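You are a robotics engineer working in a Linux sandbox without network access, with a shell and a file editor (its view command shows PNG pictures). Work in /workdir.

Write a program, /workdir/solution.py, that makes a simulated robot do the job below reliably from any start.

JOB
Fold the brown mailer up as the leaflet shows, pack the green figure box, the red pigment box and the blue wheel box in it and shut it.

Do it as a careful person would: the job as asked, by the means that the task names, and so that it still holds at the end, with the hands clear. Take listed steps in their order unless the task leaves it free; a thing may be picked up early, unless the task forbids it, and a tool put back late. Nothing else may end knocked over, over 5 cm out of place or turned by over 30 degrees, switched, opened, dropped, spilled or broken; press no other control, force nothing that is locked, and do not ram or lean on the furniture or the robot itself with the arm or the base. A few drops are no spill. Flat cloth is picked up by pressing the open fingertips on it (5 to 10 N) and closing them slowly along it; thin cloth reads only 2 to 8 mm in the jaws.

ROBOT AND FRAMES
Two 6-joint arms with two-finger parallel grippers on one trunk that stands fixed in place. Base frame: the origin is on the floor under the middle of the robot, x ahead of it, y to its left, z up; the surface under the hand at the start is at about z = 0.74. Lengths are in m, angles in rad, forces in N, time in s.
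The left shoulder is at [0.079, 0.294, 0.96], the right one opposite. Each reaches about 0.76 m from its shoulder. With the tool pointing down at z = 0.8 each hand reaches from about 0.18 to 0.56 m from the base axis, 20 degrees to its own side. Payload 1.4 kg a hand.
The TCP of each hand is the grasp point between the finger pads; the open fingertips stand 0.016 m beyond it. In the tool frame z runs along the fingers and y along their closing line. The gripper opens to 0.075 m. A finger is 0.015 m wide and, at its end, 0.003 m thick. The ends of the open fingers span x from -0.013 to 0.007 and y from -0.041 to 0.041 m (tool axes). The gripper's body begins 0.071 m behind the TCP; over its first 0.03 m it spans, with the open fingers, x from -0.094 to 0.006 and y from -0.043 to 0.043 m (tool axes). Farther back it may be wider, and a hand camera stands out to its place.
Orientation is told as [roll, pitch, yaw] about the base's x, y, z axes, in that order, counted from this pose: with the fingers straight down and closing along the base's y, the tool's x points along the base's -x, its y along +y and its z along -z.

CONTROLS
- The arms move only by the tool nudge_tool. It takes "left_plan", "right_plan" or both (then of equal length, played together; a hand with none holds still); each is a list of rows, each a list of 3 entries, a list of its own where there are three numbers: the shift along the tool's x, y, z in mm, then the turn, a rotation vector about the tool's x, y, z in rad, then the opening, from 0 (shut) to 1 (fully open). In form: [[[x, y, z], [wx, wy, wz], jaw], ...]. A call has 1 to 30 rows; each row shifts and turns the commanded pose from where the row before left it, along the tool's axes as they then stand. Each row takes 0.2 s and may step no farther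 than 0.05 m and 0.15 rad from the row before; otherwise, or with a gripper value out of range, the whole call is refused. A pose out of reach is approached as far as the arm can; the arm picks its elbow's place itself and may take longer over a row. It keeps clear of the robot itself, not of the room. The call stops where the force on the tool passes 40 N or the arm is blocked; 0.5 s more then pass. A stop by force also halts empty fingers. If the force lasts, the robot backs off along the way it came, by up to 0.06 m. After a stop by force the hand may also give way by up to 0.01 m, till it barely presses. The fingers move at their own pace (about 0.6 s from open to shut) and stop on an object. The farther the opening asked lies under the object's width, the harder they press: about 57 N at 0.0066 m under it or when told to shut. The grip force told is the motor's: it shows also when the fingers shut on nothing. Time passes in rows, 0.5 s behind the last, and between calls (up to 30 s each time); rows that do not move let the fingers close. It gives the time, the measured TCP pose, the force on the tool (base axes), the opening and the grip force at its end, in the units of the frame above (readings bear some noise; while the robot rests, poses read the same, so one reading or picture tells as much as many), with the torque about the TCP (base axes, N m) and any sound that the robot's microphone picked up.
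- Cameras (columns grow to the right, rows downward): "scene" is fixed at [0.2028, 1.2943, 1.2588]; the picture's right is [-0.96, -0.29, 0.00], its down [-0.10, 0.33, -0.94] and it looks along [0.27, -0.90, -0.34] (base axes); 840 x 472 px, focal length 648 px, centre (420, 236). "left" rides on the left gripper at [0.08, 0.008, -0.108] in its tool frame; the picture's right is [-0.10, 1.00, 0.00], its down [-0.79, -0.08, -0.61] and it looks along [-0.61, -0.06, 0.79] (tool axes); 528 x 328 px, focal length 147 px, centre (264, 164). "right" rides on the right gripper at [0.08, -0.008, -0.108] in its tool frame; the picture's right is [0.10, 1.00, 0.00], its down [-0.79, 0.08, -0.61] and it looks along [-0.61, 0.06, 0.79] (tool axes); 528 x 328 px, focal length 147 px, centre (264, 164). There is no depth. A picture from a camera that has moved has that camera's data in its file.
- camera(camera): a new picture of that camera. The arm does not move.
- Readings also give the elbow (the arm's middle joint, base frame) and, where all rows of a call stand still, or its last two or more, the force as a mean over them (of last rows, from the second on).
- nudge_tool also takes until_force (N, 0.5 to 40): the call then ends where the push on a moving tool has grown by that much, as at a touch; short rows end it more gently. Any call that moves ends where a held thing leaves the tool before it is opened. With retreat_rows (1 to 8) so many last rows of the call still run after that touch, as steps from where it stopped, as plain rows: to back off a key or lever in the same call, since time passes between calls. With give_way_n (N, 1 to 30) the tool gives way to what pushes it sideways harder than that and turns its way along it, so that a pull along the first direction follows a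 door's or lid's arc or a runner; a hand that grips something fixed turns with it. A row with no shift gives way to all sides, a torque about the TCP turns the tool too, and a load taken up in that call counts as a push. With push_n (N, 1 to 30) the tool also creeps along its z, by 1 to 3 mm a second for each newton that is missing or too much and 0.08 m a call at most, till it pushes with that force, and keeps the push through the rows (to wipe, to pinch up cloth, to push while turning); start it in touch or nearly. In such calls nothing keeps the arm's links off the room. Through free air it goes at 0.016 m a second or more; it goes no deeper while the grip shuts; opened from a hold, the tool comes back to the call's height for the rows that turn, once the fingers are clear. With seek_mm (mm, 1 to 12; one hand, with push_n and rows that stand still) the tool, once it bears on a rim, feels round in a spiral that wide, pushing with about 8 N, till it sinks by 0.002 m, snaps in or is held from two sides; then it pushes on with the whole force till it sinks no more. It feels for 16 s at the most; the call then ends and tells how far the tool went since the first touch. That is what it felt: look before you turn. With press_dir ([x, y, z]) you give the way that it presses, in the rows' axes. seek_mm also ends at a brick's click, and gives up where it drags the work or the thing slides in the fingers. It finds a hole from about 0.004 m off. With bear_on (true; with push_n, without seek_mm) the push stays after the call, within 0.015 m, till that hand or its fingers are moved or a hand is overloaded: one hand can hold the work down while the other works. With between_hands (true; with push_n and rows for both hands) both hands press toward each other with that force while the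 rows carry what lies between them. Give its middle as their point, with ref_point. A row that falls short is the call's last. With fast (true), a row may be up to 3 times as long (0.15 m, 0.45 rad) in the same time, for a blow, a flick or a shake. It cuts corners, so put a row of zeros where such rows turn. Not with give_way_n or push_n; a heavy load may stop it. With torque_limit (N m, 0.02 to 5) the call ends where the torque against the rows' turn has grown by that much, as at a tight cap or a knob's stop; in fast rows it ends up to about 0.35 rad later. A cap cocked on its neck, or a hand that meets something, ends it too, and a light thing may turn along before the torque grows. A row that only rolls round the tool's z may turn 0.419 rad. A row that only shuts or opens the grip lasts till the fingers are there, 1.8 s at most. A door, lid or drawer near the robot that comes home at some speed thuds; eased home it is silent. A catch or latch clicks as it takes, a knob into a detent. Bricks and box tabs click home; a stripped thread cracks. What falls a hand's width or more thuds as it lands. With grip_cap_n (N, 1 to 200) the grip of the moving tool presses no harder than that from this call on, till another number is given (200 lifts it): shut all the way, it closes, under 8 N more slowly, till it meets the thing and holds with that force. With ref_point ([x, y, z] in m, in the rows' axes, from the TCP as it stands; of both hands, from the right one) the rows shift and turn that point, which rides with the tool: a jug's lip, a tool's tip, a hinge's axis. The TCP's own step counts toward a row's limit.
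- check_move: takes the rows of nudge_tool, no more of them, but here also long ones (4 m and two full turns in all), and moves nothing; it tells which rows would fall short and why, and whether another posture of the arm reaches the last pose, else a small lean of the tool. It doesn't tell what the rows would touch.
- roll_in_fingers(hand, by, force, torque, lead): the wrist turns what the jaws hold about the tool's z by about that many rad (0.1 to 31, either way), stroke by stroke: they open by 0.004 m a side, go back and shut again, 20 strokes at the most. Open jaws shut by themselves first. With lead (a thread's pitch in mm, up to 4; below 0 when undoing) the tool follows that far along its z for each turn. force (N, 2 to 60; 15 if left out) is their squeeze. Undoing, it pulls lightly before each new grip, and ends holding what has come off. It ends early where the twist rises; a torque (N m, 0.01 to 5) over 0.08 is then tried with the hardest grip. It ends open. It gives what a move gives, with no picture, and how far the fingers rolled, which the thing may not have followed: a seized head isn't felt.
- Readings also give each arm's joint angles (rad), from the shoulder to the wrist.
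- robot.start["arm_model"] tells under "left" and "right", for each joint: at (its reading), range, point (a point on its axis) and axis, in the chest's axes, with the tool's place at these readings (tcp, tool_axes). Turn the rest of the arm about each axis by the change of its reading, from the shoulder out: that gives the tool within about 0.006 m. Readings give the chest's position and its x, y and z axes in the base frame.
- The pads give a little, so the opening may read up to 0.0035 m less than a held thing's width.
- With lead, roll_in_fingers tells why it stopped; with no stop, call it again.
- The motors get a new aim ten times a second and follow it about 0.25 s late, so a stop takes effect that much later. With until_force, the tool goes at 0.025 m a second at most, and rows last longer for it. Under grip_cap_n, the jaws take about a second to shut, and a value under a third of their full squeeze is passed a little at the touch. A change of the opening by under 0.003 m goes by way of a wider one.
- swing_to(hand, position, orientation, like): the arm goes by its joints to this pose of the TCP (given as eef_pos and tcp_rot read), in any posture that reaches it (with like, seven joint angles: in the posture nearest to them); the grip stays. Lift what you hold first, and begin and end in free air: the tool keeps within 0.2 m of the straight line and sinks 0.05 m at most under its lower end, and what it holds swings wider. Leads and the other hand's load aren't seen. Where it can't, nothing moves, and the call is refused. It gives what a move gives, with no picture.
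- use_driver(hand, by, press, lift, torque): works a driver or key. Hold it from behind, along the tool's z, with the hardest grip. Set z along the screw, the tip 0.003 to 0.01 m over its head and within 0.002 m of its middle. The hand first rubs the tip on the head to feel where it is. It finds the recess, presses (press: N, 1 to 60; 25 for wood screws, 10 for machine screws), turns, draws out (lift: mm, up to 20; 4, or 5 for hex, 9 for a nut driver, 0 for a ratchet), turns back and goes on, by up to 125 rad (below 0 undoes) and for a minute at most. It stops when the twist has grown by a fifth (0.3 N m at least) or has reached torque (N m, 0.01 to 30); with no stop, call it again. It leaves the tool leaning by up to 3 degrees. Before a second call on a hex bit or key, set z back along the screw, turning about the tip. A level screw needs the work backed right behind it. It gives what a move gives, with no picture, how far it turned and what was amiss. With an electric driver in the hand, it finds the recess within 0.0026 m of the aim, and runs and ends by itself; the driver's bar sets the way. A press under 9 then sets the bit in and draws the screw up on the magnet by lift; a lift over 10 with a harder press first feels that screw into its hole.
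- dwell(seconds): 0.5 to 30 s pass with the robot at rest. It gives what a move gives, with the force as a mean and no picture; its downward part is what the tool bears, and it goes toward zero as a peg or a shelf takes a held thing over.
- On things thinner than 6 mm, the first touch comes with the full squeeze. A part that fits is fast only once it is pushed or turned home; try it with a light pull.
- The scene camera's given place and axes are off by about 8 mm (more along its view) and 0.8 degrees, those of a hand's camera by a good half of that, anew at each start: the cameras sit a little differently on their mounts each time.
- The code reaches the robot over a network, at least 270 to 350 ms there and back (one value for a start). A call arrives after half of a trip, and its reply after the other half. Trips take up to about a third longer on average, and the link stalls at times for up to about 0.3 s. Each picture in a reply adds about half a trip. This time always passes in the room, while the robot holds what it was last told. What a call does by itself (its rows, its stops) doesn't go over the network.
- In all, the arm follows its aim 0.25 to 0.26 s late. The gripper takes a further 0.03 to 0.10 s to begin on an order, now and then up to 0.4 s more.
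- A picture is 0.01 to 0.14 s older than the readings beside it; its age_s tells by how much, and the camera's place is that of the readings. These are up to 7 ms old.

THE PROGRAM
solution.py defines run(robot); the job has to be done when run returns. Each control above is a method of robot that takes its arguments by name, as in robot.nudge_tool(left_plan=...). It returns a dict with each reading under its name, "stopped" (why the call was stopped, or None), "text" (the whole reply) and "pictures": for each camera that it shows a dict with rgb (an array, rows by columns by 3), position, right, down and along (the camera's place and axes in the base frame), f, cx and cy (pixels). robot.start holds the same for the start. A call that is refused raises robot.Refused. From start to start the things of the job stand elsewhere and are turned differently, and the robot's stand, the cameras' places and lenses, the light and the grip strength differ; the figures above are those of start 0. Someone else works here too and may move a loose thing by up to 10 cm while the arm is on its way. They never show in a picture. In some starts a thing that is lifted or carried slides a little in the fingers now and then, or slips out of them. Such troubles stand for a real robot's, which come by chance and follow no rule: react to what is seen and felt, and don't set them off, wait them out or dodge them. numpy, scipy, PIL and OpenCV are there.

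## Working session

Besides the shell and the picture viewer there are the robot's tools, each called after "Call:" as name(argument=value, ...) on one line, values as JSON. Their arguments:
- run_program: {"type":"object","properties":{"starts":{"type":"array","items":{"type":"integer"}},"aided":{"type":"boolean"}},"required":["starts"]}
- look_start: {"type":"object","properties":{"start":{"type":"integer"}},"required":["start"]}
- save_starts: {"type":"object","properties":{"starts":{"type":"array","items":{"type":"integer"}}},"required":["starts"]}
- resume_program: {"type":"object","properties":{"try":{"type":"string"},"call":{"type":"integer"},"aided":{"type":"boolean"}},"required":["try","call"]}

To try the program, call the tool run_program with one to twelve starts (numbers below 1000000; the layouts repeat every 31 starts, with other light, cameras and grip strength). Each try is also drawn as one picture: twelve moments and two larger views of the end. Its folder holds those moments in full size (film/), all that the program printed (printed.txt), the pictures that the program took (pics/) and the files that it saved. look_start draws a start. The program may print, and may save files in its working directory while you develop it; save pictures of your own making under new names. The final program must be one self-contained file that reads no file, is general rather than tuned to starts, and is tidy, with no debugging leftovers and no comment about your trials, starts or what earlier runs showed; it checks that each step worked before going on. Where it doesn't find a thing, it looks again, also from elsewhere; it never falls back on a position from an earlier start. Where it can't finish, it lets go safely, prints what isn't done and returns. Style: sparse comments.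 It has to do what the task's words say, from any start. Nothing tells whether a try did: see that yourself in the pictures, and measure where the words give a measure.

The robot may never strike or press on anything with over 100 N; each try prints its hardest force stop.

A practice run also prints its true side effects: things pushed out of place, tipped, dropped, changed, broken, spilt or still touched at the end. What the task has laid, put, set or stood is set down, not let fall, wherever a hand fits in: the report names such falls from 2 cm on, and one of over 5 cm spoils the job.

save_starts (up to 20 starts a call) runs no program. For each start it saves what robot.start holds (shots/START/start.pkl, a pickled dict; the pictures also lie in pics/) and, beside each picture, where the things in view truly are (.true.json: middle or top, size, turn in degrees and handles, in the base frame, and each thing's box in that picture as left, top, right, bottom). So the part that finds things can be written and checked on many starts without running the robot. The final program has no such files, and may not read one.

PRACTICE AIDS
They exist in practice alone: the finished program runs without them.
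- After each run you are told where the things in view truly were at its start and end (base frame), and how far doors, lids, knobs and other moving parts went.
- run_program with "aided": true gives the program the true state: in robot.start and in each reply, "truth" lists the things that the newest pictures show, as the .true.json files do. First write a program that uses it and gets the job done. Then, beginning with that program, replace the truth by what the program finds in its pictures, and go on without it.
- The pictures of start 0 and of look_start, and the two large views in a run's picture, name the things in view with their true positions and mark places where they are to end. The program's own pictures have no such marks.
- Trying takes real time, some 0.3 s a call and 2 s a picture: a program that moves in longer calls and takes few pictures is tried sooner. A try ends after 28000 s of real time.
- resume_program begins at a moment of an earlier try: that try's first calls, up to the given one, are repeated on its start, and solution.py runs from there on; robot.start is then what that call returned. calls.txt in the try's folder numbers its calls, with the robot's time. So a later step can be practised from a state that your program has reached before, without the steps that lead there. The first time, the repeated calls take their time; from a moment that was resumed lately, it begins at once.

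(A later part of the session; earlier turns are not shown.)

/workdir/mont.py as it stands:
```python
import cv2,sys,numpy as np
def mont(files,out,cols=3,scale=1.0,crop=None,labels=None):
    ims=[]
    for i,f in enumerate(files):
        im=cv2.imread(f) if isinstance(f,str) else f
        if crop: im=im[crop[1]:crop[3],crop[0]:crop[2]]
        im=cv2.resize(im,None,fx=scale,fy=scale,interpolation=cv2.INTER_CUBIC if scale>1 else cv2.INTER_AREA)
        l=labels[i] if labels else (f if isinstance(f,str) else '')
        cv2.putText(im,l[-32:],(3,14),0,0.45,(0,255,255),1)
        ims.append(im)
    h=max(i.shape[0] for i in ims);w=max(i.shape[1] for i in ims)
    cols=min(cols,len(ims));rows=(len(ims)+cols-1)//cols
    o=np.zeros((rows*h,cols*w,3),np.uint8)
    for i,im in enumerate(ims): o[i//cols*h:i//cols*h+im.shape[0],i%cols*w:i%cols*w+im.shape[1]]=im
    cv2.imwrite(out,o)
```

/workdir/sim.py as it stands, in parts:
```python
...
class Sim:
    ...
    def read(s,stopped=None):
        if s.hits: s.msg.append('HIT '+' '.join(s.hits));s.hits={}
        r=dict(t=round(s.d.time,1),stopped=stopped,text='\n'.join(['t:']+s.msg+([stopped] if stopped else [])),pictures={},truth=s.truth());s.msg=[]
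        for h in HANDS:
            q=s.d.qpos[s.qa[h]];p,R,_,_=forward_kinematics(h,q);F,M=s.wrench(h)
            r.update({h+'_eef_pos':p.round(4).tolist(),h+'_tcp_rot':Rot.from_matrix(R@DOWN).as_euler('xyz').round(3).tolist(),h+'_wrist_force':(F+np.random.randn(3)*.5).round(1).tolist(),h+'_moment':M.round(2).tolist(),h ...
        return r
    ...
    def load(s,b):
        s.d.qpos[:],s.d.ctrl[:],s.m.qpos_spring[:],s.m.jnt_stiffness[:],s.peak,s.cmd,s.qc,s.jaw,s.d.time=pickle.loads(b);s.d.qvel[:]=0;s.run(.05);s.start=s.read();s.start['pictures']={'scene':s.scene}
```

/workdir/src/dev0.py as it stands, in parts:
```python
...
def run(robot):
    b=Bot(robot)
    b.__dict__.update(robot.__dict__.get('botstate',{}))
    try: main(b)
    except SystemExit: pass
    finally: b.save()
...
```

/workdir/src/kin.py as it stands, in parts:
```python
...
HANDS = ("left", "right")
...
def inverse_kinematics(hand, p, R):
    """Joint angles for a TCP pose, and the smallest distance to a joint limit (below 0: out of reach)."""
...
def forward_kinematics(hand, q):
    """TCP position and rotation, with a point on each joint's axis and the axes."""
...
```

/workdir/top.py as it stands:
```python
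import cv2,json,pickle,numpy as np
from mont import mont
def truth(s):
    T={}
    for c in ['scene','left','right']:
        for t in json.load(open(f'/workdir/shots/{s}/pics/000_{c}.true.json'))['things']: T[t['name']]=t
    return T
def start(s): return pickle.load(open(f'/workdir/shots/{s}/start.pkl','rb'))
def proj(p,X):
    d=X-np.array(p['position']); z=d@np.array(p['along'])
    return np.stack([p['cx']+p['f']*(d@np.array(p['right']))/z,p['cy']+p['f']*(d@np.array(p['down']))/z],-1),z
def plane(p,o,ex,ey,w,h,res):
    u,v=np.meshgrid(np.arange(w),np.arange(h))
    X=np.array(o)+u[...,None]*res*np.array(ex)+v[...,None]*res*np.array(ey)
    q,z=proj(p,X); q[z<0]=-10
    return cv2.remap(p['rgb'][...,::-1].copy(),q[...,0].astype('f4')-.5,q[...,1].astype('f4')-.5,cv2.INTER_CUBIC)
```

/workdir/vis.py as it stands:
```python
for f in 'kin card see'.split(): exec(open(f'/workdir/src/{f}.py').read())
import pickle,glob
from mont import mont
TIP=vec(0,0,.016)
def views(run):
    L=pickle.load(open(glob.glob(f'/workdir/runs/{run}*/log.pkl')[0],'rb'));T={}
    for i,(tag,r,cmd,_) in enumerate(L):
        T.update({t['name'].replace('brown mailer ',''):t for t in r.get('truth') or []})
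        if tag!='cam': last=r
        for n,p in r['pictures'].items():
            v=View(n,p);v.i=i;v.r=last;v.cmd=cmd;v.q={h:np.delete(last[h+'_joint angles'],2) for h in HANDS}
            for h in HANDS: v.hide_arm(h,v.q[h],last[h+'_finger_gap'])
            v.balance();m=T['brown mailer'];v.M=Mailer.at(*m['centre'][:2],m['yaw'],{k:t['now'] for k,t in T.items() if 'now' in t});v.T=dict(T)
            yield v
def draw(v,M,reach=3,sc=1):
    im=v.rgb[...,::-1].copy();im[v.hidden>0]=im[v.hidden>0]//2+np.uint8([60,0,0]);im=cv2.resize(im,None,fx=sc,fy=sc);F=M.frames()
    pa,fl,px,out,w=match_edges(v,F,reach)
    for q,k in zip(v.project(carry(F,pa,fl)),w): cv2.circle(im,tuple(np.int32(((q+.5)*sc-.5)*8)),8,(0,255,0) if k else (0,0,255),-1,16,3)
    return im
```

```bash
cd /workdir && cat src/kin.py src/card.py src/see.py
```

```text
import numpy as np
import cv2
from scipy.spatial.transform import Rotation as Rot

HANDS = ("left", "right")
SIDE = {"left": 1.0, "right": -1.0}
DOWN = np.diag([-1.0, 1.0, -1.0])
TCP_OFFSET = np.array([0.044, 0.0, 0.1663])
JOINT_RANGE = np.array([[-2.583, 3.019], [-1.536, 2.059], [0.035, 3.054],
                        [-1.536, 1.536], [0.035, 3.107], [-2.059, 2.059]])


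def vec(*a):
    return np.array(a, float)


def unit(v):
    return np.asarray(v, float) / np.linalg.norm(v)


def rot(axis, degrees):
    c, s = np.cos(np.radians(degrees)), np.sin(np.radians(degrees))
    if axis == "x":
        return np.array([[1, 0, 0], [0, c, -s], [0, s, c]])
    if axis == "y":
        return np.array([[c, 0, s], [0, 1, 0], [-s, 0, c]])
    return np.array([[c, -s, 0], [s, c, 0], [0, 0, 1]])


def inverse_kinematics(hand, p, R):
    """Joint angles for a TCP pose, and the smallest distance to a joint limit (below 0: out of reach)."""
    s = SIDE[hand]
    w = p - R @ TCP_OFFSET - vec(0.06, 0.3 * s, 0.96)
    yaw = np.arctan2(w[1], w[0])
    M = rot("z", -np.degrees(yaw)) @ R
    a = np.arctan2(M[0, 2], M[2, 2]) % (2 * np.pi)
    b = -np.arcsin(np.clip(M[1, 2], -1, 1))
    c = np.arctan2(M[1, 0], M[1, 1])
    r, z = np.hypot(w[0], w[1]) - 0.02 - 0.074 * np.sin(a), w[2] - 0.074 * np.cos(a)
    upper, fore = 0.264, 0.2523
    cos_bend = (r * r + z * z - upper ** 2 - fore ** 2) / (2 * upper * fore)
    bend = np.arccos(np.clip(cos_bend, -1, 1))
    q2 = np.arctan2(r, z) - np.arctan2(fore * np.sin(bend), upper + fore * np.cos(bend))
    q3 = bend + 0.2403
    q = vec(-s * yaw, q2, q3, a - q2 - q3, np.pi / 2 - s * b, -s * c)
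    margin = min((q - JOINT_RANGE[:, 0]).min(), (JOINT_RANGE[:, 1] - q).min(), (1 - cos_bend) * 2)
    return q, margin


def forward_kinematics(hand, q):
    """TCP position and rotation, with a point on each joint's axis and the axes."""
    s = SIDE[hand]
    d = np.degrees(q)
    Z = rot("z", -s * d[0])
    points = [vec(0.06, 0.3 * s, 0.96)]
    points.append(points[0] + Z[:, 0] * 0.02)
    for length, pitch in ((0.264, d[1]), (0.2523, d[1] + d[2] - np.degrees(0.2403)), (0.074, d[1:4].sum())):
        A = Z @ rot("y", pitch)
        points.append(points[-1] + A[:, 2] * length)
    R = A @ rot("x", s * (90 - d[4])) @ rot("z", -s * d[5])
    axes = [vec(0, 0, -s), Z[:, 1], Z[:, 1], Z[:, 1], -s * A[:, 0], -s * R[:, 2]]
    return points[-1] + R @ TCP_OFFSET, R, np.array(points + points[-1:]), np.array(axes)


def mirrored(points):
    return points + [(-u, v) for u, v in reversed(points)]


def blank_panels():
    """name: (parent, a point on the crease, direction away from it, outline); flat, in mm, u right, v to the lid."""
    panels = {
        "base": (None, (0, 0), (0, 1), mirrored([(103.2, -61.5), (103.2, 61.5)])),
        "front wall": ("base", (0, -61.5), (0, -1), mirrored([(99.8, -134.3), (99.8, -61.5)])),
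        "back wall": ("base", (0, 61.5), (0, 1), mirrored([(99.8, 61.5), (99.8, 134.3)])),
        "lid": ("back wall", (0, 134.3), (0, 1), mirrored([(92.5, 134.3), (92.5, 254.1)])),
        "tuck flap": ("lid", (0, 254.1), (0, 1), mirrored([(87, 254.1), (87, 302), (82, 315), (69, 320.6)])),
    }
    ear = [(0, 3), (52, 3), (57, 7), (57, 54), (31, 67.5), (0, 70)]
    wing = [(0, 2), (15, 5), (32, 15), (50, 34), (64, 53), (64, 89), (0, 113)]
    for side in HANDS:
        s = -SIDE[side]
        for name, parent, crease, outline in (
                ("front ear", "front wall", 99.8, [(a, -61.5 - b) for a, b in reversed(ear)]),
                ("back ear", "back wall", 99.8, [(a, 61.5 + b) for a, b in ear]),
                ("lid wing", "lid", 92.5, [(a, 134.3 + b) for a, b in wing]),
                ("outer wall", "base", 103.2, [(0, -62), (73, -62), (73, 62), (0, 62)]),
                ("wall top", side + " outer wall", 176.2, [(0, -58), (6.8, -58), (6.8, 58), (0, 58)]),
                ("inner wall", side + " wall top", 183.0, [(0, -58), (70.6, -55), (70.6, 55), (0, 58)])):
            points = [(s * (crease + a), b) for a, b in outline]
            panels[f"{side} {name}"] = (parent, (s * crease, 0), (s, 0), points[::int(s)])
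    return panels


PANELS = blank_panels()
TABLE = 0.74


class Mailer:
    """Where the mailer's base lies and how far each crease is folded (degrees)."""

    def __init__(self, origin, axes, angles=()):
        self.origin, self.axes, self.angles = origin, axes, dict(angles)

    @classmethod
    def at(cls, x, y, yaw, angles=()):
        return cls(vec(x, y, TABLE), rot("z", yaw), angles)

    @property
    def place(self):
        return vec(*self.origin[:2], np.degrees(np.arctan2(self.axes[1, 0], self.axes[0, 0])))

    def folded(self, angles):
        return Mailer(self.origin, self.axes, {**self.angles, **angles})

    def tilted(self, axis, degrees, about):
        axes = self.axes @ rot(axis, degrees)
        return Mailer(self.point(*about) - axes @ vec(*about) / 1000, axes, self.angles)

    def point(self, u, v, z):
        return self.origin + self.axes @ vec(u, v, z) / 1000

    def frames(self):
        """Offsets and rotations that carry the flat blank's points onto the middle of each panel's card."""
        found = {"base": (self.point(0, 0, 1.5), self.axes)}
        for name, (parent, (u, v), (du, dv), _) in list(PANELS.items())[1:]:
            p, R = found[name] = found[parent]
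            angle = self.angles.get(name, 0.0)
            if angle:
                turned = R @ (rot("x", dv * angle) if dv else rot("y", -du * angle))
                found[name] = p + (R - turned) @ vec(u, v, 0) / 1000, turned
        return tuple(np.array(part) for part in zip(*found.values()))

    def frame(self, panel):
        return tuple(part[list(PANELS).index(panel)] for part in self.frames())

    def on(self, panel, u, v, above=0.0):
        p, R = self.frame(panel)
        return p + R @ vec(u, v, above) / 1000


FINGER_HULL = np.array([(x, y, z) for z, wide, thick in ((19, -8, 5), (-60, -97, 27)) for x in (9, wide) for y in (-2, thick)]) / 1000
BODY_HULL = np.array([(x, y, z) for x in (-98, 10) for y in (-48, 48) for z in (-57, -88)]) / 1000


class View:
    """A picture with the camera's pose; R's columns are the picture's right, down and along."""

    def __init__(self, name, picture):
        self.name, self.rgb = name, picture["rgb"]
        self.p = np.array(picture["position"], float)
        self.R = np.column_stack([picture[k] for k in ("right", "down", "along")]).astype(float)
        self.f, self.centre = picture["f"], vec(picture["cx"], picture["cy"]) - 0.5
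        self.log = np.log(cv2.GaussianBlur(self.rgb.astype(np.float32), (0, 0), 0.6) + 6)
        self.hidden = np.zeros(self.rgb.shape[:2], np.uint8)

    def project(self, points):
        local = (points - self.p) @ self.R
        return self.centre + self.f * local[..., :2] / np.maximum(local[..., 2:], 1e-4)

    def sample(self, image, pixels, outside=0.0):
        flat = np.clip(pixels, -9, 4000).astype(np.float32).reshape(len(pixels), -1, 2)
        values = cv2.remap(image, flat, None, cv2.INTER_LINEAR, borderValue=[outside] * 3)
        return values.reshape(pixels.shape[:-1] + image.shape[2:])

    def hide(self, points):
        """Marks the convex hull of these points as covered by the robot."""
        depth = (points - self.p) @ self.R[:, 2]
        if depth.max() > 0.02:
            pixels = self.project(points + np.outer(np.maximum(0.015 - depth, 0), self.R[:, 2]))
            cv2.fillConvexPoly(self.hidden, cv2.convexHull(pixels.astype(np.int32)), 1)

    def hide_arm(self, hand, q, gap):
        p, R, joints, axes = forward_kinematics(hand, q)
        own = hand == self.name
        cube = np.array([(x, y, z) for x in (-1, 1) for y in (-1, 1) for z in (-1, 1)]) * 0.62
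        ball = np.vstack([cube, np.eye(3), -np.eye(3)])
        slack = 0.002 if own else 0.008
        parts = [(p + (FINGER_HULL + (0, gap / 2, 0)) * (1, s, 1) @ R.T, 0) for s in (1, -1)]
        parts += [(p + BODY_HULL @ R.T, 0), (np.array([joints[4] + R[:, 2] * 0.075, joints[4]]), 0.036),
                  (np.array([joints[3], joints[4], joints[4] + SIDE[hand] * axes[4] * 0.065]), 0.038),
                  (joints[2:4], 0.05), (joints[1:3], 0.055)]
        if not own:
            parts.append((p + np.array([(0, 0, -0.115), (0.087, 0, -0.115)]) @ R.T, 0.017))
        for points, radius in parts:
            self.hide((points[:, None] + ball * (radius + slack)).reshape(-1, 3))

    def balance(self):
        """Takes out the colour cast: the table is the least red of the large bright areas under the hands."""
        grid = np.stack(np.meshgrid(np.arange(0.2, 0.8, 0.01), np.arange(-0.45, 0.55, 0.01), [TABLE]), -1).reshape(-1, 3)
        pixels = self.project(grid)
        colours = self.sample(cv2.blur(self.log, (5, 5)), pixels)[self.sample(self.hidden, pixels, 1) == 0]
        if len(colours) < 50:
            colours = self.log[::8, ::8].reshape(-1, 3)
        colours = colours[colours[:, 1] > np.percentile(colours[:, 1], 90) - 0.8]
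        warmth = colours[:, 0] - colours[:, 2]
        self.log = self.log - np.median(colours[warmth < np.percentile(warmth, 10) + 0.12], axis=0).astype(np.float32)


def cardness(colour):
    """1 for the card's brown, 0 for table, wall, robot and boxes; takes balanced log colours."""
    red, yellow = colour[..., 0] - colour[..., 1], colour[..., 1] - colour[..., 2]
    return np.clip(np.minimum.reduce([(red - 0.08) / 0.07, (0.52 - red) / 0.1, (yellow - 0.08) / 0.08,
                                      (colour[..., 0] + 1.9) / 0.3]), 0, 1)


def outline_samples():
    """Points along every panel's edges: panel number, flat point, outward normal, panel across a crease or -1."""
    rows = []
    for i, (_, _, _, outline) in enumerate(PANELS.values()):
        corners = np.array(outline, float)
        for a, b in zip(corners, np.roll(corners, -1, 0)):
            count = int(np.linalg.norm(b - a) / 7)
            normal = unit([b[1] - a[1], a[0] - b[0]])
            for k in range(count):
                point = a + (b - a) * (k + 0.5) / count
                notch, tab = point[1] < -130 and abs(point[0]) < 16, abs(point[0]) > 253 and 16 < abs(point[1]) < 48
                if not notch and not tab:
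                    across = [j for j in range(len(PANELS)) if beyond(j, point + normal * 0.3) < 0]
                    rows.append((i, *point, *normal, across[0] if across else -1))
    rows = np.array(rows)
    pad = ((0, 0), (0, 1))
    return rows[:, 0].astype(int), np.pad(rows[:, 1:3], pad) / 1000, np.pad(rows[:, 3:5], pad), rows[:, 5].astype(int)


def half_planes(outline):
    corners = np.array(outline, float)
    edges = np.roll(corners, -1, 0) - corners
    normals = edges[:, ::-1] * (1, -1) / np.linalg.norm(edges, axis=1)[:, None]
    return normals, (normals * corners).sum(1)


def beyond(panel, flat):
    """How far flat points (mm) lie outside a panel's outline."""
    normals, limits = BOUNDS[panel]
    return (flat @ normals.T - limits).max(-1)


BOUNDS = [half_planes(panel[3]) for panel in PANELS.values()]
EDGE_PANEL, EDGE_POINT, EDGE_NORMAL, EDGE_ACROSS = outline_samples()


def first_hit(frames, eye, points):
    """For rays from the eye through the points: the share of the way at which each meets card, and which panel."""
    nearest, which = np.full(len(points), np.inf), np.full(len(points), -1)
    for i, (p, R) in enumerate(zip(*frames)):
        start, ray = (eye - p) @ R, (points - eye) @ R
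        share = (np.sign(start[2]) * 0.0015 - start[2]) / (ray[:, 2] + 1e-12)
        hit = (share > 0) & (share < nearest) & (beyond(i, (start[:2] + ray[:, :2] * share[:, None]) * 1000) < 0.3)
        nearest[hit], which[hit] = share[hit], i
    return nearest, which


def carry(frames, panels, flat):
    return frames[0][panels] + np.einsum("nij,nj->ni", frames[1][panels], flat)


def visible_edges(view, frames):
    """Edge samples that the view should show: panel, flat point, pixel, outward normal, whether no card lies behind."""
    normals = frames[1][EDGE_PANEL, :, 2]
    sight = view.p - carry(frames, EDGE_PANEL, EDGE_POINT)
    facing = (sight * normals).sum(1) / np.linalg.norm(sight, axis=1)
    flat = EDGE_POINT + np.outer(np.sign(facing), (0, 0, 0.0015))
    points = carry(frames, EDGE_PANEL, flat)
    pixels = view.project(points)
    along = view.project(carry(frames, EDGE_PANEL, flat + np.cross(EDGE_NORMAL, (0, 0, 0.001)))) - pixels
    inward = view.project(carry(frames, EDGE_PANEL, flat - EDGE_NORMAL * 0.001)) - pixels
    out = along[:, ::-1] * (1, -1) / (np.linalg.norm(along, axis=1)[:, None] + 1e-9)
    out *= -np.sign((out * inward).sum(1))[:, None]
    bent = (EDGE_ACROSS < 0) | ((normals * frames[1][EDGE_ACROSS, :, 2]).sum(1) < 0.8)
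    keep = bent & (np.abs(facing) > 0.15) & (first_hit(frames, view.p, points)[0] > 0.985)
    for shift in (-4, 4):
        keep &= view.sample(view.hidden, pixels + out * shift, 1) == 0
    rays = np.column_stack([(pixels + out * 3 - view.centre)[keep] / view.f, np.ones(keep.sum())]) @ view.R.T
    alone = first_hit(frames, view.p, view.p + rays)[1] < 0
    return EDGE_PANEL[keep], flat[keep], pixels[keep], out[keep], alone


def edge_profiles(view, pixels, out, alone, reach):
    """How much each place within reach pixels across a predicted edge looks like the end of a card face."""
    steps = np.arange(-reach - 3, reach + 3.1, 0.5)
    line = pixels[:, None] + out[:, None] * steps[:, None]
    colour = np.mean([view.sample(view.log, line + (out[:, ::-1] * (k, -k))[:, None]) for k in (-1.5, 0, 1.5)], axis=0)
    card = cardness(colour)
    change = np.exp(colour[:, 8:-4] / 2) - np.exp(colour[:, 4:-8] / 2)
    strength = np.linalg.norm(change, axis=2) + 3 * np.linalg.norm(change - change.mean(2, keepdims=True), axis=2)
    inside, outside = (card[:, :-12] + card[:, 2:-10]) / 2, (card[:, 12:] + card[:, 10:-2]) / 2
    free = view.sample(view.hidden, line, 1) == 0
    score = strength / (strength + 0.15) * inside * (1 - 0.8 * outside * alone[:, None])
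    return steps[6:-6], score * free[:, 12:] * free[:, :-12]


def match_edges(view, frames, reach):
    """Pairs model edge samples with edges in the picture: panel, flat point, pixel, normal, weight."""
    panels, flat, pixels, out, alone = visible_edges(view, frames)
    if reach > 8:
        panels, flat, pixels, out, alone = (a[alone] for a in (panels, flat, pixels, out, alone))
    if not len(panels):
        return panels, flat, pixels, out, np.zeros(0)
    steps, score = edge_profiles(view, pixels, out, alone, reach)
    best = np.argmax(score * np.exp(-0.25 * (steps / reach) ** 2), axis=1)
    weight = score[np.arange(len(best)), best]
    return panels, flat, pixels + out * steps[best, None], out, weight * (weight > 0.25) * np.where(alone, 1, 0.5)
```

```bash
cd /workdir && cat src/dev0.py src/dev1.py src/dev2.py src/clear.py src/steps.py; cat mk x
```

```text
import pickle, time
TIP=vec(0,0,0.016)
STIFF=vec(80,80,80,13,13,13);PLAY=vec(.006,.012,.011,.008,.007,.005)
class Bot:
    def __init__(s,robot):
        s.robot=robot; s.r=robot.start; s.log=[]; s.n=0
        s.cmd={h:s.meas(h) for h in HANDS}
        s.jaw={h:min(1,s.r[h+'_finger_gap']/0.075) for h in HANDS}
        s.aim={h:(tip(s,h),s.cmd[h][1],s.jaw[h],np.zeros(6)) for h in HANDS}; s.play={h:np.zeros(6) for h in HANDS}; s.q={h:inverse_kinematics(h,*s.cmd[h])[0] for h in HANDS}
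        s.T={}; s.out=open('log.txt','w'); s.note('start',s.r)
    def say(s,*a): print(*a,file=s.out,flush=True)
    def meas(s,h): return np.array(s.r[h+'_eef_pos']),Rot.from_euler('xyz',s.r[h+'_tcp_rot']).as_matrix()@DOWN
    def note(s,tag,r):
        s.seen=[]
        for l in r['text'].split('\n'):
            if tag!='cam' and not l.startswith(('t:','left_','right_','chest','left joints','right joints','stops so far')) and 'as was asked' not in l: s.say('TXT',l[:250])
        for t in r.get('truth') or []: s.T[t['name'].replace('brown mailer ','')]=t; s.seen.append(t['name'].replace('brown mailer ',''))
        s.log.append((tag,{k:v for k,v in r.items() if k!='text'},dict(s.cmd),dict(s.q)))
    def angles(s):
        m=s.T.get('brown mailer')
        if not m: return ''
        return f"M{m['centre'][0]*1000:.0f},{m['centre'][1]*1000:.0f},{m['yaw']:.0f},t{m['tilt']} "+' '.join(''.join(w[0] for w in n.split())+f":{t['now']:.0f}" for n,t in sorted(s.T.items()) if abs(t.get('now',0))>=1 and n in s.seen)
    def show(s,tag,h):
        p,R=s.meas(h)
        s.say(tag,s.r['t'],h[0],fm(loc(s,p+R@TIP)),'e',fm(frame(s)[1].T@(s.aim[h][0]-p-R@TIP)*1000,0),'F',fm(frame(s)[1].T@s.r[h+'_wrist_force'],0),s.r[h+'_finger_gap'],s.angles(),s.r.get('sound',''))
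    def cam(s,c):
        r=s.robot.camera(camera=c); s.note('cam',r); return r['pictures'][c]
    def save(s): pickle.dump({k:getattr(s,k,None) for k in('aim','cmd','play','q','jaw','M')},open('bot.pkl','wb'),) if not setattr(s,'M',None) else 0;pickle.dump(s.log,open('log.pkl','wb'))
    def swing(s,h,p,R):
        p=p-R@TIP
        s.r=s.robot.swing_to(hand=h,position=p.tolist(),orientation=Rot.from_matrix(R@DOWN).as_euler('xyz').tolist())
        s.cmd[h]=(p,R); s.note('swing',s.r)
    def go(s,step=0.03,turn=0.12,rows=1,opts={},**goals):
        goals={h:(g if isinstance(g,list) else [g]) for h,g in goals.items()}
        cur={h:s.aim[h] for h in goals}
        path={h:[] for h in goals}
        for i in range(max(len(g) for g in goals.values())):
            nxt={}
            for h,g in goals.items():
                g=g[min(i,len(g)-1)]
                nxt[h]=tuple(a if a is not None else b for a,b in zip(g[:3],cur[h]))+(np.r_[g[3],np.zeros(6-len(g[3]))] if len(g)>3 else np.zeros(6),)
            w={h:Rot.from_matrix(cur[h][1].T@nxt[h][1]).as_rotvec() for h in goals}
            n=int(max([rows]+[np.ceil(max(np.linalg.norm(nxt[h][0]-cur[h][0])/step,np.linalg.norm(w[h])/turn,np.linalg.norm(nxt[h][3]-cur[h][3])/3)) for h in goals]))
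            for h in goals:
                for k in range(1,n+1):
                    R=cur[h][1]@Rot.from_rotvec(w[h]*k/n).as_matrix()
                    t=cur[h][0]+(nxt[h][0]-cur[h][0])*k/n; F=cur[h][3]+(nxt[h][3]-cur[h][3])*k/n
                    q,m=inverse_kinematics(h,t-R@TIP,R)
                    if m<0.01: s.say('IK',h,q.round(2),t); raise SystemExit
                    s.play[h]=np.clip(s.play[h]+(q-s.q[h])*2,-PLAY,PLAY); s.q[h]=q
                    _,_,P,A=forward_kinematics(h,q)
                    p,R,_,_=forward_kinematics(h,q+s.play[h]+(np.cross(A,t-P)@F[:3]+A@F[3:])/STIFF)
                    c=p+R@vec(.087,0,-.117)
                    if min(c[0] if c[2]<.95 else 1,P[4][0]-.02 if P[4][2]<.96 else 1)<.17 and k==n: s.say('TRUNK',h,c.round(3),P[4].round(3))
                    path[h].append((p,R,nxt[h][2]))
            cur=nxt
        s.aim.update(cur)
        n=len(next(iter(path.values())))
        for i in range(0,n,30):
            plans={}
            for h in goals:
                p0,R0=s.cmd[h]; rws=[]
                for p,R,j in path[h][i:i+30]:
                    rws.append([(R0.T@(p-p0)*1000).tolist(),Rot.from_matrix(R0.T@R).as_rotvec().tolist(),float(j)]); p0,R0=p,R
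                plans[h+'_plan']=rws; s.cmd[h]=(p0,R0); s.jaw[h]=j
            s.r=s.robot.nudge_tool(**plans,**opts)
            if s.r['stopped']:
                s.say('STOP',s.r['stopped'][:80])
                for h in HANDS: s.cmd[h]=s.meas(h); s.aim[h]=(tip(s,h),s.cmd[h][1],s.jaw[h],np.zeros(6))
                s.note('go',s.r); return False
            s.note('go',s.r)
            if 'out of reach' in s.r['text']: raise SystemExit
        return True
def ori(z,x):
    z=unit(z);x=np.asarray(x,float);x=unit(x-z*(x@z));return np.column_stack([x,np.cross(z,x),z])
def run(robot):
    b=Bot(robot)
    b.__dict__.update(robot.__dict__.get('botstate',{}))
    try: main(b)
    except SystemExit: pass
    finally: b.save()
def frame(b):
    m=b.T['brown mailer']; a=m['yaw']; c=vec(m['centre'][0],m['centre'][1],0.74); Rm=rot('z',a)
    return (lambda u,v,z: c+Rm@vec(u,v,z)/1000),Rm
def touch(b,h,f=5,d=0.04):
    p,R=b.cmd[h]; t=p+R@TIP
    b.go(**{h:(t-vec(0,0,d),None,None)},step=0.003,opts=dict(until_force=f)); b.show('touch',h)
    p2,R2=b.meas(h); z=(p2+R2@TIP)[2]
    b.cmd[h]=(vec(p[0],p[1],p2[2]),R)
    return (z-0.74)*1000

def fm(a,n=1): return ','.join(f'{x:.{n}f}' for x in a)
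def loc(b,p):
    W,Rm=frame(b); return Rm.T@(p-W(0,0,0))*1000
def tip(b,h):
    p,R=b.meas(h); return p+R@TIP
def cs(a): return np.cos(np.radians(a)),np.sin(np.radians(a))
def resync(b,h):
    b.swing(h,b.aim[h][0],b.aim[h][1]); b.play[h]*=0
def land(b,h,P,R,jaw,o=np.zeros(3)):
    b.go(**{h:(P+o+vec(0,0,.012),R,jaw)}); z=5
    for i in range(8):
        b.go(**{h:(P+o+vec(0,0,z/1000),R,jaw)},step=.004)
        zz=loc(b,tip(b,h)-b.meas(h)[1]@R.T@o)[2]
        if zz<0.7 or b.r[h+'_wrist_force'][2]>2: break
        z-=min(3,zz)
    return z
def P(b,h,w,v,z,out=0,fwd=0,roll=0,jaw=0,F=(0,0,0)):
    W,Rm=b.fr;s=SIDE[h]
    t=W(-s*w,v,z)
    for k in (0,3,6,10,14,18,24,30):
        R=Rm@rot('y',-s*out)@rot('x',fwd+k)@rot('z',90-s*roll)@DOWN
        if inverse_kinematics(h,t-R@TIP,R)[1]>.1: break

    return t,R,jaw,Rm@vec(-s*F[0],F[1],F[2])
def see(b,*cams):
    for c in cams: b.cam(c)
    b.fr=frame(b)
def mv(b,h,*ps,**k): return b.go(**{h:[P(b,h,*p) for p in ps]},**k)
def st(b,tag,h):
    W,Rm=b.fr;m=vec(-SIDE[h],1,1)
    b.say(tag,f"c{len(b.log)-1}",fm(m*(Rm.T@(tip(b,h)-W(0,0,0)))*1000,0),'F'+fm(m*(Rm.T@b.r[h+'_wrist_force']),0),b.angles())
def hold(b,h,w,v,out,fwd,roll,f=14):
    mv(b,h,(w,v,25,out,fwd,roll));mv(b,h,(w,v,4,out,fwd,roll),(w,v,4,out,fwd,roll,0,(0,0,-f)),step=.006)
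def unhold(b,h,dz=.03):
    b.go(**{h:[(None,None,None),(b.aim[h][0]+vec(0,0,dz),None,None)]},step=.01)
def park(b,name,to):
    t=b.T[name];c=vec(*t['centre'][:2],.744);y=(t['yaw']+60)%180-60;h='right'
    for tl in (0,10,20,30,40):
        R=rot('z',25)@rot('y',-tl)@rot('z',y-25)@DOWN
        if inverse_kinematics(h,c+vec(0,0,.05)-R@TIP,R)[1]>.08 and inverse_kinematics(h,c-R@TIP,R)[1]>.08: break
    up=vec(0,0,.05);to=vec(*to,.745);R0=rot("y",-20)@DOWN
    b.go(right=[(c+up,R,1)]);b.go(right=(c,R,1),step=.012);b.go(right=(c,R,.4),rows=3)
    b.go(right=[(c+up,R,.4),(to+up,R,.4),(to,R,.4)],step=.02);b.go(right=(to,R,1),rows=3);b.go(right=[(to+up,R,1),(vec(.42,-.22,.85),R0,1)])
def drag(b,x,y,yaw,spots,f=10):
    see(b,'left');W,Rm=b.fr;m=b.T['brown mailer'];a=vec(*m['centre'][:2],m['yaw'])
    def both(z,F): return {h:P(b,h,*spots[h][:2],z,*spots[h][2:],0,(0,0,-F)) for h in HANDS}
    b.go(**both(30,0));b.go(**{h:[both(4,0)[h],both(4,f)[h]] for h in HANDS},step=.008);path={h:[] for h in HANDS}
    for k in np.linspace(0,1,6)[1:]:
        c=a+(vec(x,y,yaw)-a)*k;Rk=rot('z',c[2]);b.fr=((lambda u,v,z:vec(c[0],c[1],.74)+Rk@vec(u,v,z)/1000),Rk)
        for h in HANDS:
            p=both(4,f)[h];d=unit(p[0]-b.aim[h][0]);path[h].append(p[:3]+(p[3]+d*f*.75,))
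    b.go(**path,step=.01);st(b,'drag','left');st(b,'drag','right')
    b.go(**{h:[both(4,0)[h],both(40,0)[h]] for h in HANDS},step=.01);see(b,'left');st(b,'dragged','left')
def flift(b,h,w0,L,v,amax,fwd=0,fh=6,lag=5,split=True):
    W,Rm=b.fr;resync(b,h);p=P(b,h,w0+L+9,v,0,0,fwd)
    z=land(b,h,p[0],p[1],0);r=L+2
    mv(b,h,(w0+r,v,z,0,fwd),(w0+r,v,z,0,fwd,0,0,(-fh,0,0)),step=.002,rows=4,opts=dict(push_n=2,press_dir=(p[1].T@[0,0,-1]).tolist()));st(b,'pre',h)
    G=[(w0+r*cs(a)[0],v,z+r*cs(a)[1],-min(42,max(0,a-lag)),fwd,0,0,(-fh*cs(a)[0]-1.5*cs(a)[1],0,1.5*cs(a)[0]-fh*cs(a)[1])) for a in np.linspace(0,amax,8)[1:]]
    for g in ([[g] for g in G] if split else [G]): mv(b,h,*g,step=.003);st(b,'arc',h)
    mv(b,h,(w0+(r+14)*cs(amax)[0],v,z+(r+14)*cs(amax)[1],-35,fwd),(w0+r+25,v,60,0,fwd));st(b,'off',h)
def resume(b,*held):
    see(b,'scene','left')
    for h in HANDS:
        if h in held: b.aim[h]=(b.aim[h][0]+vec(0,0,.02),)+b.aim[h][1:]
        resync(b,h)
D0=rot('z',90)@DOWN
def G(b,t,R,jaw,F=(0,0,0),finger=0):
    W,Rm=b.fr
    return W(*(t-R[:,1]*finger*37.5*jaw)),Rm@R,jaw,Rm@vec(*F)
def wing(th,lam,be,psi,e=25,d=68):
    H=vec(0,61.5,1.5)+rot('x',th)@vec(0,72.8,0);L=rot('x',th+lam);Wg=L@rot('y',be)
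    return H+L@vec(-92.5,d,0)+Wg@vec(-e,0,0),Wg@rot('z',-psi)@rot('y',-90)@D0
def pinch(M,h,panel,w,v,head,flip=1,jaw=0,F=(0,0,0),back=0,off=0,Mu=0):
    """head: 0 = pointing inward, 90 = pointing +v. flip=1: camera on the side reached by turning head further."""
    s=SIDE[h];c,n=cs(head);z=vec(s*c,n,0);x=flip*vec(-s*n,c,0);R=M.frame(panel)[1]@np.column_stack([x,np.cross(z,x),z])
    return M.on(panel,-s*w,v,off)-R[:,2]*back/1000,R,jaw,np.r_[M.axes@vec(-s*F[0],F[1],F[2]),M.axes[:,0]*Mu]
def Q(M,h,w,v,z,out=0,fwd=0,roll=0,jaw=0,F=(0,0,0),finger=0):
    """finger=1: the point is the inner finger's tip"""
    s=SIDE[h];R=M.axes@rot('y',-s*out)@rot('x',fwd)@rot('z',90-s*roll)@DOWN
    return M.point(-s*w,v,z)+R[:,1]*s*finger*.0375*jaw,R,jaw,M.axes@vec(-s*F[0],F[1],F[2])
def margin(h,p): return inverse_kinematics(h,p[0]-p[1]@TIP,p[1])[1]
def look(b,*cams):
    see(b,*cams);m=b.T['brown mailer']
    return Mailer.at(*m['centre'][:2],m['yaw'],{n:t['now'] for n,t in b.T.items() if 'now' in t})
import itertools
def _box(x0,x1,y0,y1,z0,z1,d=12):
    g=[np.linspace(a,b,max(2,int((b-a)/d)+2)) for a,b in((x0,x1),(y0,y1),(z0,z1))];P=np.array(list(itertools.product(*g)))
    return P[sum((P[:,i]==g[i][0])|(P[:,i]==g[i][-1]) for i in range(3))>=2]
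FING=np.array([(x,np.interp(d,[0,25,54,66],[2,7.5,19,23]),-d) for d in range(0,76,6) for x in (6,np.interp(d,[0,25,54,66],[-5,-27,-56,-92]))])
BODY=np.vstack([_box(-94,6,-43,43,-100,-75),_box(-73,-15,-29,29,-210,-100,20),_box(-15,80,-10,10,-135,-125),_box(72,102,-19,19,-148,-118)])
def hand_points(h,p,skip=0):
    F=FING[FING[:,2]<=-skip]+[0,37.5*p[2],0];X=p[0]+np.vstack([F,F*[1,-1,1],BODY])@p[1].T/1000
    q,_=inverse_kinematics(h,p[0]-p[1]@TIP,p[1]);_,_,P,A=forward_kinematics(h,q);ax=SIDE[h]*A[4]
    S=np.array([P[4]+ax*.035,P[4]+ax*.065,P[4],P[3]]+[P[3]+(P[2]-P[3])*k for k in(.15,.3,.45,.6,.8)])
    return np.vstack([X,S]),np.r_[np.zeros(len(X)),np.full(len(S),.036)]
def clear(M,h,p,ignore=(),skip=0,other=None,why=False):
    X,r=hand_points(h,p,skip);D={'table':(X[:,2]-r).min()-.74}
    for n,(_,_,_,O) in PANELS.items():
        if n in ignore: continue
        o,R=M.frame(n);O=np.array(O)/1000
        if abs(R[2,2])>.999 and o[2]<.745: continue
        L=(X-o)@R;E=np.roll(O,-1,0)-O;N=np.c_[E[:,1],-E[:,0]]/np.linalg.norm(E,axis=1)[:,None]
        D[n]=(np.hypot(np.maximum(0,(L[:,:2]@N.T-(N*O).sum(1)).max(1)),L[:,2])-r).min()
    if other is not None:
        from scipy.spatial.distance import cdist
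        D['other']=(cdist(X,other[0])-r[:,None]-other[1]).min()-.02
    k=min(D,key=D.get)
    return (round(D[k]*1000),k) if why else D[k]*1000
def wingup(b,h='right',o='left'):
    W=h+' lid wing';see(b,h)
    mv(b,h,(170,195,60,0,28));hold(b,o,62,185,28,33,0)
    for fh in (7,9,5):
        see(b,h);flift(b,h,92.5,64,200,62,fwd=28,fh=fh,split=False);see(b,h)
        if b.T[W]['now']>17: break
    else: raise SystemExit
    unhold(b,o)
def wingpinch(b,h='right',o='left'):
    W=h+' lid wing';hold(b,o,-45,-38,20,28,70,14);M=look(b,'scene');st(b,'wing',h)
    def g(be,psi,**k): return pinch(M.folded({W:be}),h,W,124,198,-psi,-1,**k)
    b.go(**{h:[g(42,20,jaw=.6,back=70,off=10),g(42,20,jaw=.6,back=42,off=-12)]});b.go(**{h:[g(46,22,jaw=.6,back=15,off=0),g(58,35,jaw=.4)]},step=.008)
    b.go(**{h:[g(58,35)]*2},rows=3);st(b,f"pinch {b.r[h+'_finger_gap']}",h)
def backwall(b,h='right',o='left'):
    W=h+' lid wing';M=look(b,'scene')
    def g(th,lam,be,**k): return pinch(M.folded({'back wall':th,'lid':lam,W:be}),h,W,124,198,-35,-1,**k)
    def to(*ks):
        for k in ks: b.go(**{h:g(*k[:3],F=rot('x',k[0])@vec(0,k[5] if len(k)>5 else 0,k[3]),Mu=k[4])},step=.012);st(b,k,h)
    to((20,0,45,2,0),(50,0,25,2,-.1),(90,0,0,2.5,-.12),(105,-15,-12,7,-.65),(120,-30,-15,7,-.6),(135,-45,-15,7,-.55),(150,-60,-15,7,-.45),(160,-72,-15,7,-.35));see(b,'scene')
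    to((140,-62,-10,5,-.3),(110,-50,0,3,-.2),(88,-42,10,0,0))
def dragto(b,x,y,yaw):
    for i in range(4):
        a=look(b,'left').place;d=vec(x,y,yaw)-a
        if np.hypot(*d[:2])<.012 and abs(d[2])<4: break
        drag(b,*(a+d*1.15),dict(left=(80,0,15,5,0),right=(60,105,25,0,0)))
#!/bin/sh
cat src/kin.py src/card.py src/dev0.py src/dev1.py src/dev2.py src/clear.py src/steps.py exp/$1.py > solution.py
#!/bin/sh
# ./x 'body of main' dry-args
printf 'def main(b):\n    %s\n' "$1" > exp/x.py; shift; ./mk x; [ $# -gt 0 ] && python dry.py 26 "$@"
```

```bash
cd /workdir && cat /tmp/c1.py; echo ------; cat /tmp/c4.py; echo -----; cat exp/cal.py; ls runs | tail -8; ls start0/pics
```

```text
exec(open('/workdir/vis.py').read())
out=[];ims=[]
for run in('032_start26','032_start13','032_start11'):
  for v in views(run):
    if v.name=='scene': continue
    C=[(v.M.on(k,*np.mean([np.min(PANELS[k][3],0),np.max(PANELS[k][3],0)],0))[:2],t['centre'][:2]) for k,t in v.T.items() if k in PANELS and 'wall' in k]
    F=v.M.frames();p0,R0=v.p.copy(),v.R.copy();x=np.zeros(6);sig=np.r_[[.012]*3,[.06]*3]
    def put(x): v.p=p0+x[:3];v.R=Rot.from_rotvec(x[3:]).as_matrix()@R0
    for reach in(30,20,12,8,5,3,3):
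        put(x);pa,fl,px,n,w=match_edges(v,F,reach);X=carry(F,pa,fl)
        def res(x): put(x);return ((v.project(X)-px)*n).sum(1)
        for it in range(3):
            r=res(x);J=np.array([(res(x+d*1e-5)-r)/1e-5 for d in np.eye(6)]).T;W=w/(1+(r/(reach/4))**2)/(reach/3)**2/4
            H=J.T@(J*W[:,None]);x=x-np.linalg.solve(H+np.diag(sig**-2),J.T@(W*r)+x/sig**2)
    put(x);ok=(w>0)&(abs(r)<1.5);h=v.name
    out.append(dict(run=run,h=h,i=v.i,q=v.q[h],x=x,H=H,p0=p0,R0=R0,n=ok.sum(),fr=ok.mean(),F=v.r[h+'_wrist_force'],qc=inverse_kinematics(h,*v.cmd[h])[0],M=v.M.place,rms=r[ok].std(),gap=v.r[h+'_finger_gap']))
    if len(out)%25==3: ims.append(draw(v,v.M))
pickle.dump(out,open('/tmp/cal.pkl','wb'));mont(ims[:9],'/workdir/v/a.png',3)
for k in('n','fr','rms'): print(k,np.nanpercentile([o[k] for o in out],[0,10,50,90]).round(2))
------
src=open('/tmp/c2.py').read();exec(src[:src.index('for run in')])
G=np.array([0,.7,1.8,6,0,0])*1e-3;ims=[]
for run in('032_start26','032_start13','032_start11'):
 V={(v.i,v.name):v for v in views(run)}
 for h in HANDS:
    D0=[o for o in O if o['run']==run and o['h']==h]
    for o in D0:
        p,R,P,A=forward_kinematics(h,o['q']);Jq=np.vstack([np.cross(A,o['p0']-P).T,A.T]);Jm=np.kron(np.eye(2),R);o['g']=G*grav(h,o['q'])
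        Jb=np.zeros((6,3));Jb[0,0]=Jb[1,1]=Jb[5,2]=1;Jb[:3,2]=np.cross([0,0,1],o['p0']-[*o['M'][:2],0]);o['J']=np.hstack([Jq,Jm,Jb]);o['y']=o['x']-Jq@o['g']
    D=[o for o in D0[:23] if o['n']>60];sig=np.r_[[.012]*3,[.03]*3,[.004]*3,[.007]*3,.0005,.0005,.005]
    Hs=[np.linalg.inv(np.linalg.inv(o['H']*4)+np.diag([.001]*3+[.003]*3)**2) for o in D]
    C=np.linalg.inv(sum(o['J'].T@H@o['J'] for o,H in zip(D,Hs))+np.diag(sig**-2));th=C@sum(o['J'].T@H@o['y'] for H,o in zip(Hs,D))
    Z=[]
    for k,o in enumerate(D0[23:]):
        p,R,_,_=forward_kinematics(h,o['q']+th[:6]+o['g']);t=p+R@TIP;e=o['y']-o['J']@th
        if k%3: Z.append([(t[2]-.743)*1e3,(t+e[:3]+np.cross(e[3:],t-o['p0']))[2]*1e3-743,o['F'][2]])
    print(run,h,'sd mount',np.sqrt(np.diag(C))[6:9]*1e3,*np.array(Z).T,sep='\n  ' if 0 else ' ')
    for o in (D0[0],[o for o in D0 if o['gap']<.002][1]):
        v=V[o['i'],h];p,R,_,_=forward_kinematics(h,o['q']);v.p=o['p0']+R@th[6:9];v.R=Rot.from_rotvec(R@th[9:12]).as_matrix()@o['R0']
        im=cv2.resize(v.rgb[130:190,210:320,::-1],None,fx=4,fy=4,interpolation=cv2.INTER_CUBIC)
        for s in(1,-1):
            for x in((6,0,16),(-5,0,16),(6,0,-9)): cv2.circle(im,tuple(np.int32((v.project(p+R@(vec(*x)/1e3+[0,o['gap']/2*s,0]))-[209.5,129.5])*4)),2,(0,0,255),-1)
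        ims.append(im)
mont(ims,'/workdir/v/a.png',4)
-----
def main(b):
    M=look(b,'scene');rng=np.random.default_rng(1);C=Mailer.at(.4,.08,-90)
    rest={h:(vec(.33,.27*SIDE[h]+.08*(h=='left'),.95),DOWN,0) for h in HANDS}
    b.go(**rest)
    for h in HANDS:
        n=0
        while n<22:
            p=Q(C,h,*rng.uniform([20,-80,70,-35,-10,-50],[200,150,190,55,50,75]),float(rng.choice([0,0,.5,1])))
            if margin(h,p)<.2 or clear(C,h,p,other=hand_points(HANDS[h=='left'],rest[HANDS[h=='left']]))<40 or hand_points(h,p)[0][:-5,0].min()<.2: continue
            n+=1;b.go(**{h:p},step=.025,turn=.11);b.cam(h)
        for o,f,r in ((0,10,0),(30,15,0),(-25,20,0),(10,40,0),(20,25,60)):
            w,v=(30,20) if h=='left' else (140,0)
            if min(margin(h,Q(M,h,w,v,z,o,f,r)) for z in(0,50))<.1: continue
            b.go(**{h:Q(M,h,w,v,50,o,f,r)});b.go(**{h:Q(M,h,w,v,15,o,f,r)});b.cam(h)
            for F in(5,12): b.go(**{h:Q(M,h,w,v,0,o,f,r,0,(0,0,-F))},step=.005);b.cam(h)
            b.go(**{h:Q(M,h,w,v,50,o,f,r)})
        b.go(**{h:rest[h]})
027_start26
028_start26
029_start26
030_start26
031_start26
032_start11
032_start13
032_start26
000_left.json
000_left.png
000_right.json
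000_right.png
000_scene.json
000_scene.png
```

View /workdir/start0/pics/000_scene.png

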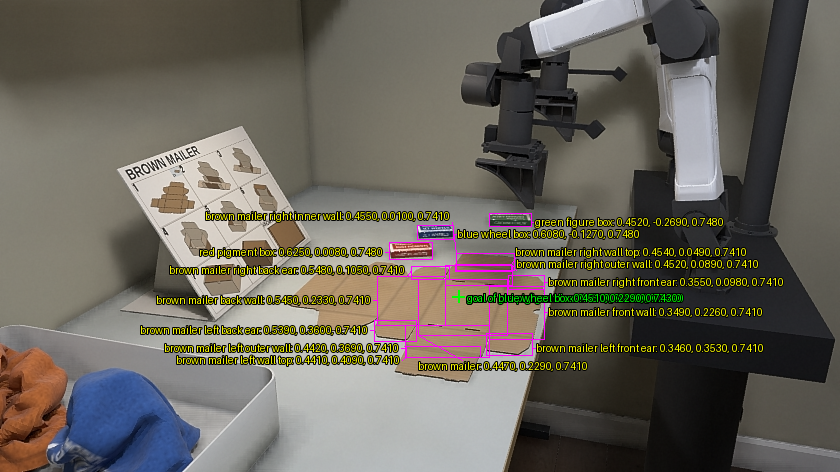

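```bash
cd /workdir && sed -n 1,14p /tmp/c2.py; cat > /tmp/m1.py <<'E'
exec(open('/workdir/vis.py').read())
np.set_printoptions(precision=1,suppress=True,linewidth=200)
for run in('032_start26','032_start13','032_start11'):
    L=pickle.load(open(f'/workdir/runs/{run}/log.pkl','rb'))
    for h in HANDS:
        E=[];Pl=[];T=[];prev=None;Qs=[]
        for tag,r,cmd,q in L:
            if tag!='go' or (prev is not None and np.allclose(prev,q[h])): continue
            prev=q[h];p,R,_,_=forward_kinematics(h,q[h])
            if (p+R@TIP)[2]<.75: continue
            qm=np.delete(r[h+'_joint angles'],2);qc=inverse_kinematics(h,*cmd[h])[0];E.append(qc-qm);Pl.append(qc-q[h]);p2,R2,_,_=forward_kinematics(h,qm);T.append(p2+R2@TIP-p-R@TIP)
        E,Pl,T=map(np.array,(E,Pl,T));o=[]
        for j in range(6):
            k=abs(Pl[:,j])>.95*abs(Pl[:,j]).max();A=np.c_[np.sign(Pl[k,j]),np.ones(k.sum())];c=np.linalg.lstsq(A,E[k,j],rcond=None)[0];o.append([*c,(E[k,j]-A@c).std()])
        print(run[-2:],h[0],*(np.array(o).T*1e3),'tip',T.mean(0)*1e3,T.std(0)*1e3)
import top
for s in range(31):
    T=top.truth(s);print(s,*[f"{n[0:2]}{t['centre'][0]*100:.0f},{t['centre'][1]*100:.0f},{t['yaw']:.0f}" for n,t in T.items() if n in('brown mailer','green figure box','red pigment box','blue wheel box')],end=' | ' if s%2==0 else '\n')
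E
python /tmp/m1.py
```

```text
exec(open('/workdir/vis.py').read())
np.set_printoptions(suppress=True,linewidth=170,precision=1)
O=pickle.load(open('/tmp/cal.pkl','rb'))
def grav(h,q):
    p,R,P,A=forward_kinematics(h,q)
    ms=[(1.3,(P[1]+P[2])/2,2),(1.0,(P[2]+P[3])/2,3),(.45,P[4]+SIDE[h]*A[4]*.05,4),(.4,P[4],5),(.6,P[4]+R[:,2]*.075,6),(.08,p+R@vec(.06,0,-.11),6)]
    return sum(np.cross(A,c-P)@vec(0,0,-9.8*m)*(np.arange(6)<n) for m,c,n in ms)
for run in('032_start26','032_start13','032_start11'):
 for h in HANDS:
  D=[o for o in O if o['run']==run and o['h']==h][:23];D=[o for o in D if o['n']>60]
  X=np.array([o['x'] for o in D]);print(run,h,len(D),'raw mean',X.mean(0)*[1e3,1e3,1e3,57,57,57],'sd',X.std(0)*[1e3,1e3,1e3,57,57,57])
  for model in('o','og','ogs'):
    Js=[]
    for o in D:
26 l [ 2.8 11.6  6.5  5.8  4.1  3.6] [ 0.7 -1.7 -3.3  3.5  0.5  0.7] [3.2 5.2 7.7 4.9 3.6 3.8] tip [-0.4  0.4 -1.2] [2.2 1.5 1.5]
26 r [ 2.  13.5  6.7  6.1  6.6  4.6] [-1.1  1.6 -4.9  1.9 -1.6 -1.2] [ 2.6  6.8 11.2  7.9  3.3  3.3] tip [-1.  -0.3 -0.5] [1.7 2.3 1.7]
13 l [ 2.9 12.2  7.6  8.   6.8  5.5] [ 0.2 -0.  -2.8  1.7 -0.1  0.9] [2.6 3.7 4.8 5.9 3.8 4.1] tip [-0.4  0.6 -0.7] [1.5 1.5 1.5]
13 r [ 3.1 11.5  6.8  5.4  5.8  5.6] [-0.1  0.8 -1.7 -0.6 -0.  -0.3] [2.8 5.2 6.3 4.7 4.  2.8] tip [-0.5 -0.4  0.1] [1.6 1.3 2. ]
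11 l [ 3.1 12.2  7.2  5.1  6.6  4.3] [-0.5 -3.  -1.3 -2.2 -2.   0.7] [4.2 6.2 5.2 9.1 7.4 4.6] tip [-1.1  0.8 -1.4] [2.3 1.4 2.1]
11 r [ 2.1 10.5  5.1  6.4  5.9  4.8] [-0.6  1.1 -0.8 -3.2 -1.  -1.7] [1.9 4.5 7.7 5.8 2.8 2.1] tip [-1.3 -0.4 -0.3] [1.3 1.7 1.6]
0 br45,23,-88 gr45,-27,14 re62,1,-155 bl61,-13,-157 | 1 br43,28,-57 gr30,-23,125 re40,-16,93 bl49,-7,-57
2 br43,23,-121 gr63,-15,-55 re44,-22,-139 bl43,-12,175 | 3 br44,16,-122 gr29,-17,-56 re42,-20,141 bl66,-14,108
4 br41,21,-80 gr45,-30,6 re37,-12,42 bl55,-11,60 | 5 br28,19,-79 gr37,-16,175 re35,-29,137 bl51,-24,81
6 br42,16,-106 gr28,-32,66 re71,-14,37 bl58,-16,-66 | 7 br43,14,-76 gr45,-32,92 re38,-14,-80 bl52,-16,-153
8 br44,3,-21 gr32,-34,-127 re40,-18,73 bl66,-19,164 | 9 br40,22,-99 gr38,-13,137 re58,-10,164 bl51,-24,57
10 br47,23,-80 gr38,-18,-177 re50,-17,-105 bl61,-11,31 | 11 br33,12,-113 gr30,-26,114 re49,-37,-165 bl46,-15,115
12 br48,22,61 gr33,-22,78 re32,-4,157 bl54,-15,93 | 13 br36,7,-85 gr55,-18,102 re42,-33,-78 bl53,-31,80
14 br45,17,-83 gr50,-21,-161 re52,-12,5 bl73,-25,45 | 15 br33,8,-91 gr30,-24,88 re46,-30,167 bl53,-16,33
16 br34,21,-77 gr25,-7,-89 re50,-26,114 bl59,-1,103 | 17 br35,31,-109 gr45,5,165 re49,-23,4 bl55,-9,-33
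18 br41,12,-76 gr35,-34,32 re55,-18,48 bl48,-30,-15 | 19 br36,14,-102 gr52,-14,83 re42,-20,-90 bl56,-33,3
20 br36,22,-98 gr56,-28,132 re69,-26,48 bl30,-9,-89 | 21 br43,25,-86 gr36,-9,-18 re72,-8,67 bl60,-0,-85
22 br31,25,-76 gr29,-17,-166 re49,-1,-97 bl47,-12,28 | 23 br46,27,-92 gr59,-21,144 re47,-8,-7 bl72,-9,-29
24 br44,19,-103 gr34,-20,-14 re53,-26,-118 bl56,-11,110 | 25 br32,23,-81 gr29,-29,-105 re38,-13,-90 bl54,-21,150
26 br42,13,-91 gr54,-9,-75 re27,-8,-80 bl56,-29,-114 | 27 br49,20,28 gr23,-13,-81 re40,-12,-113 bl50,-24,105
28 br40,18,-61 gr32,-23,179 re44,-23,76 bl59,-24,88 | 29 br43,8,-31 gr32,-24,-70 re72,-21,85 bl51,-28,5
30 br39,21,-72 gr34,-25,-20 re31,-4,180 bl54,-9,-172 | 
```

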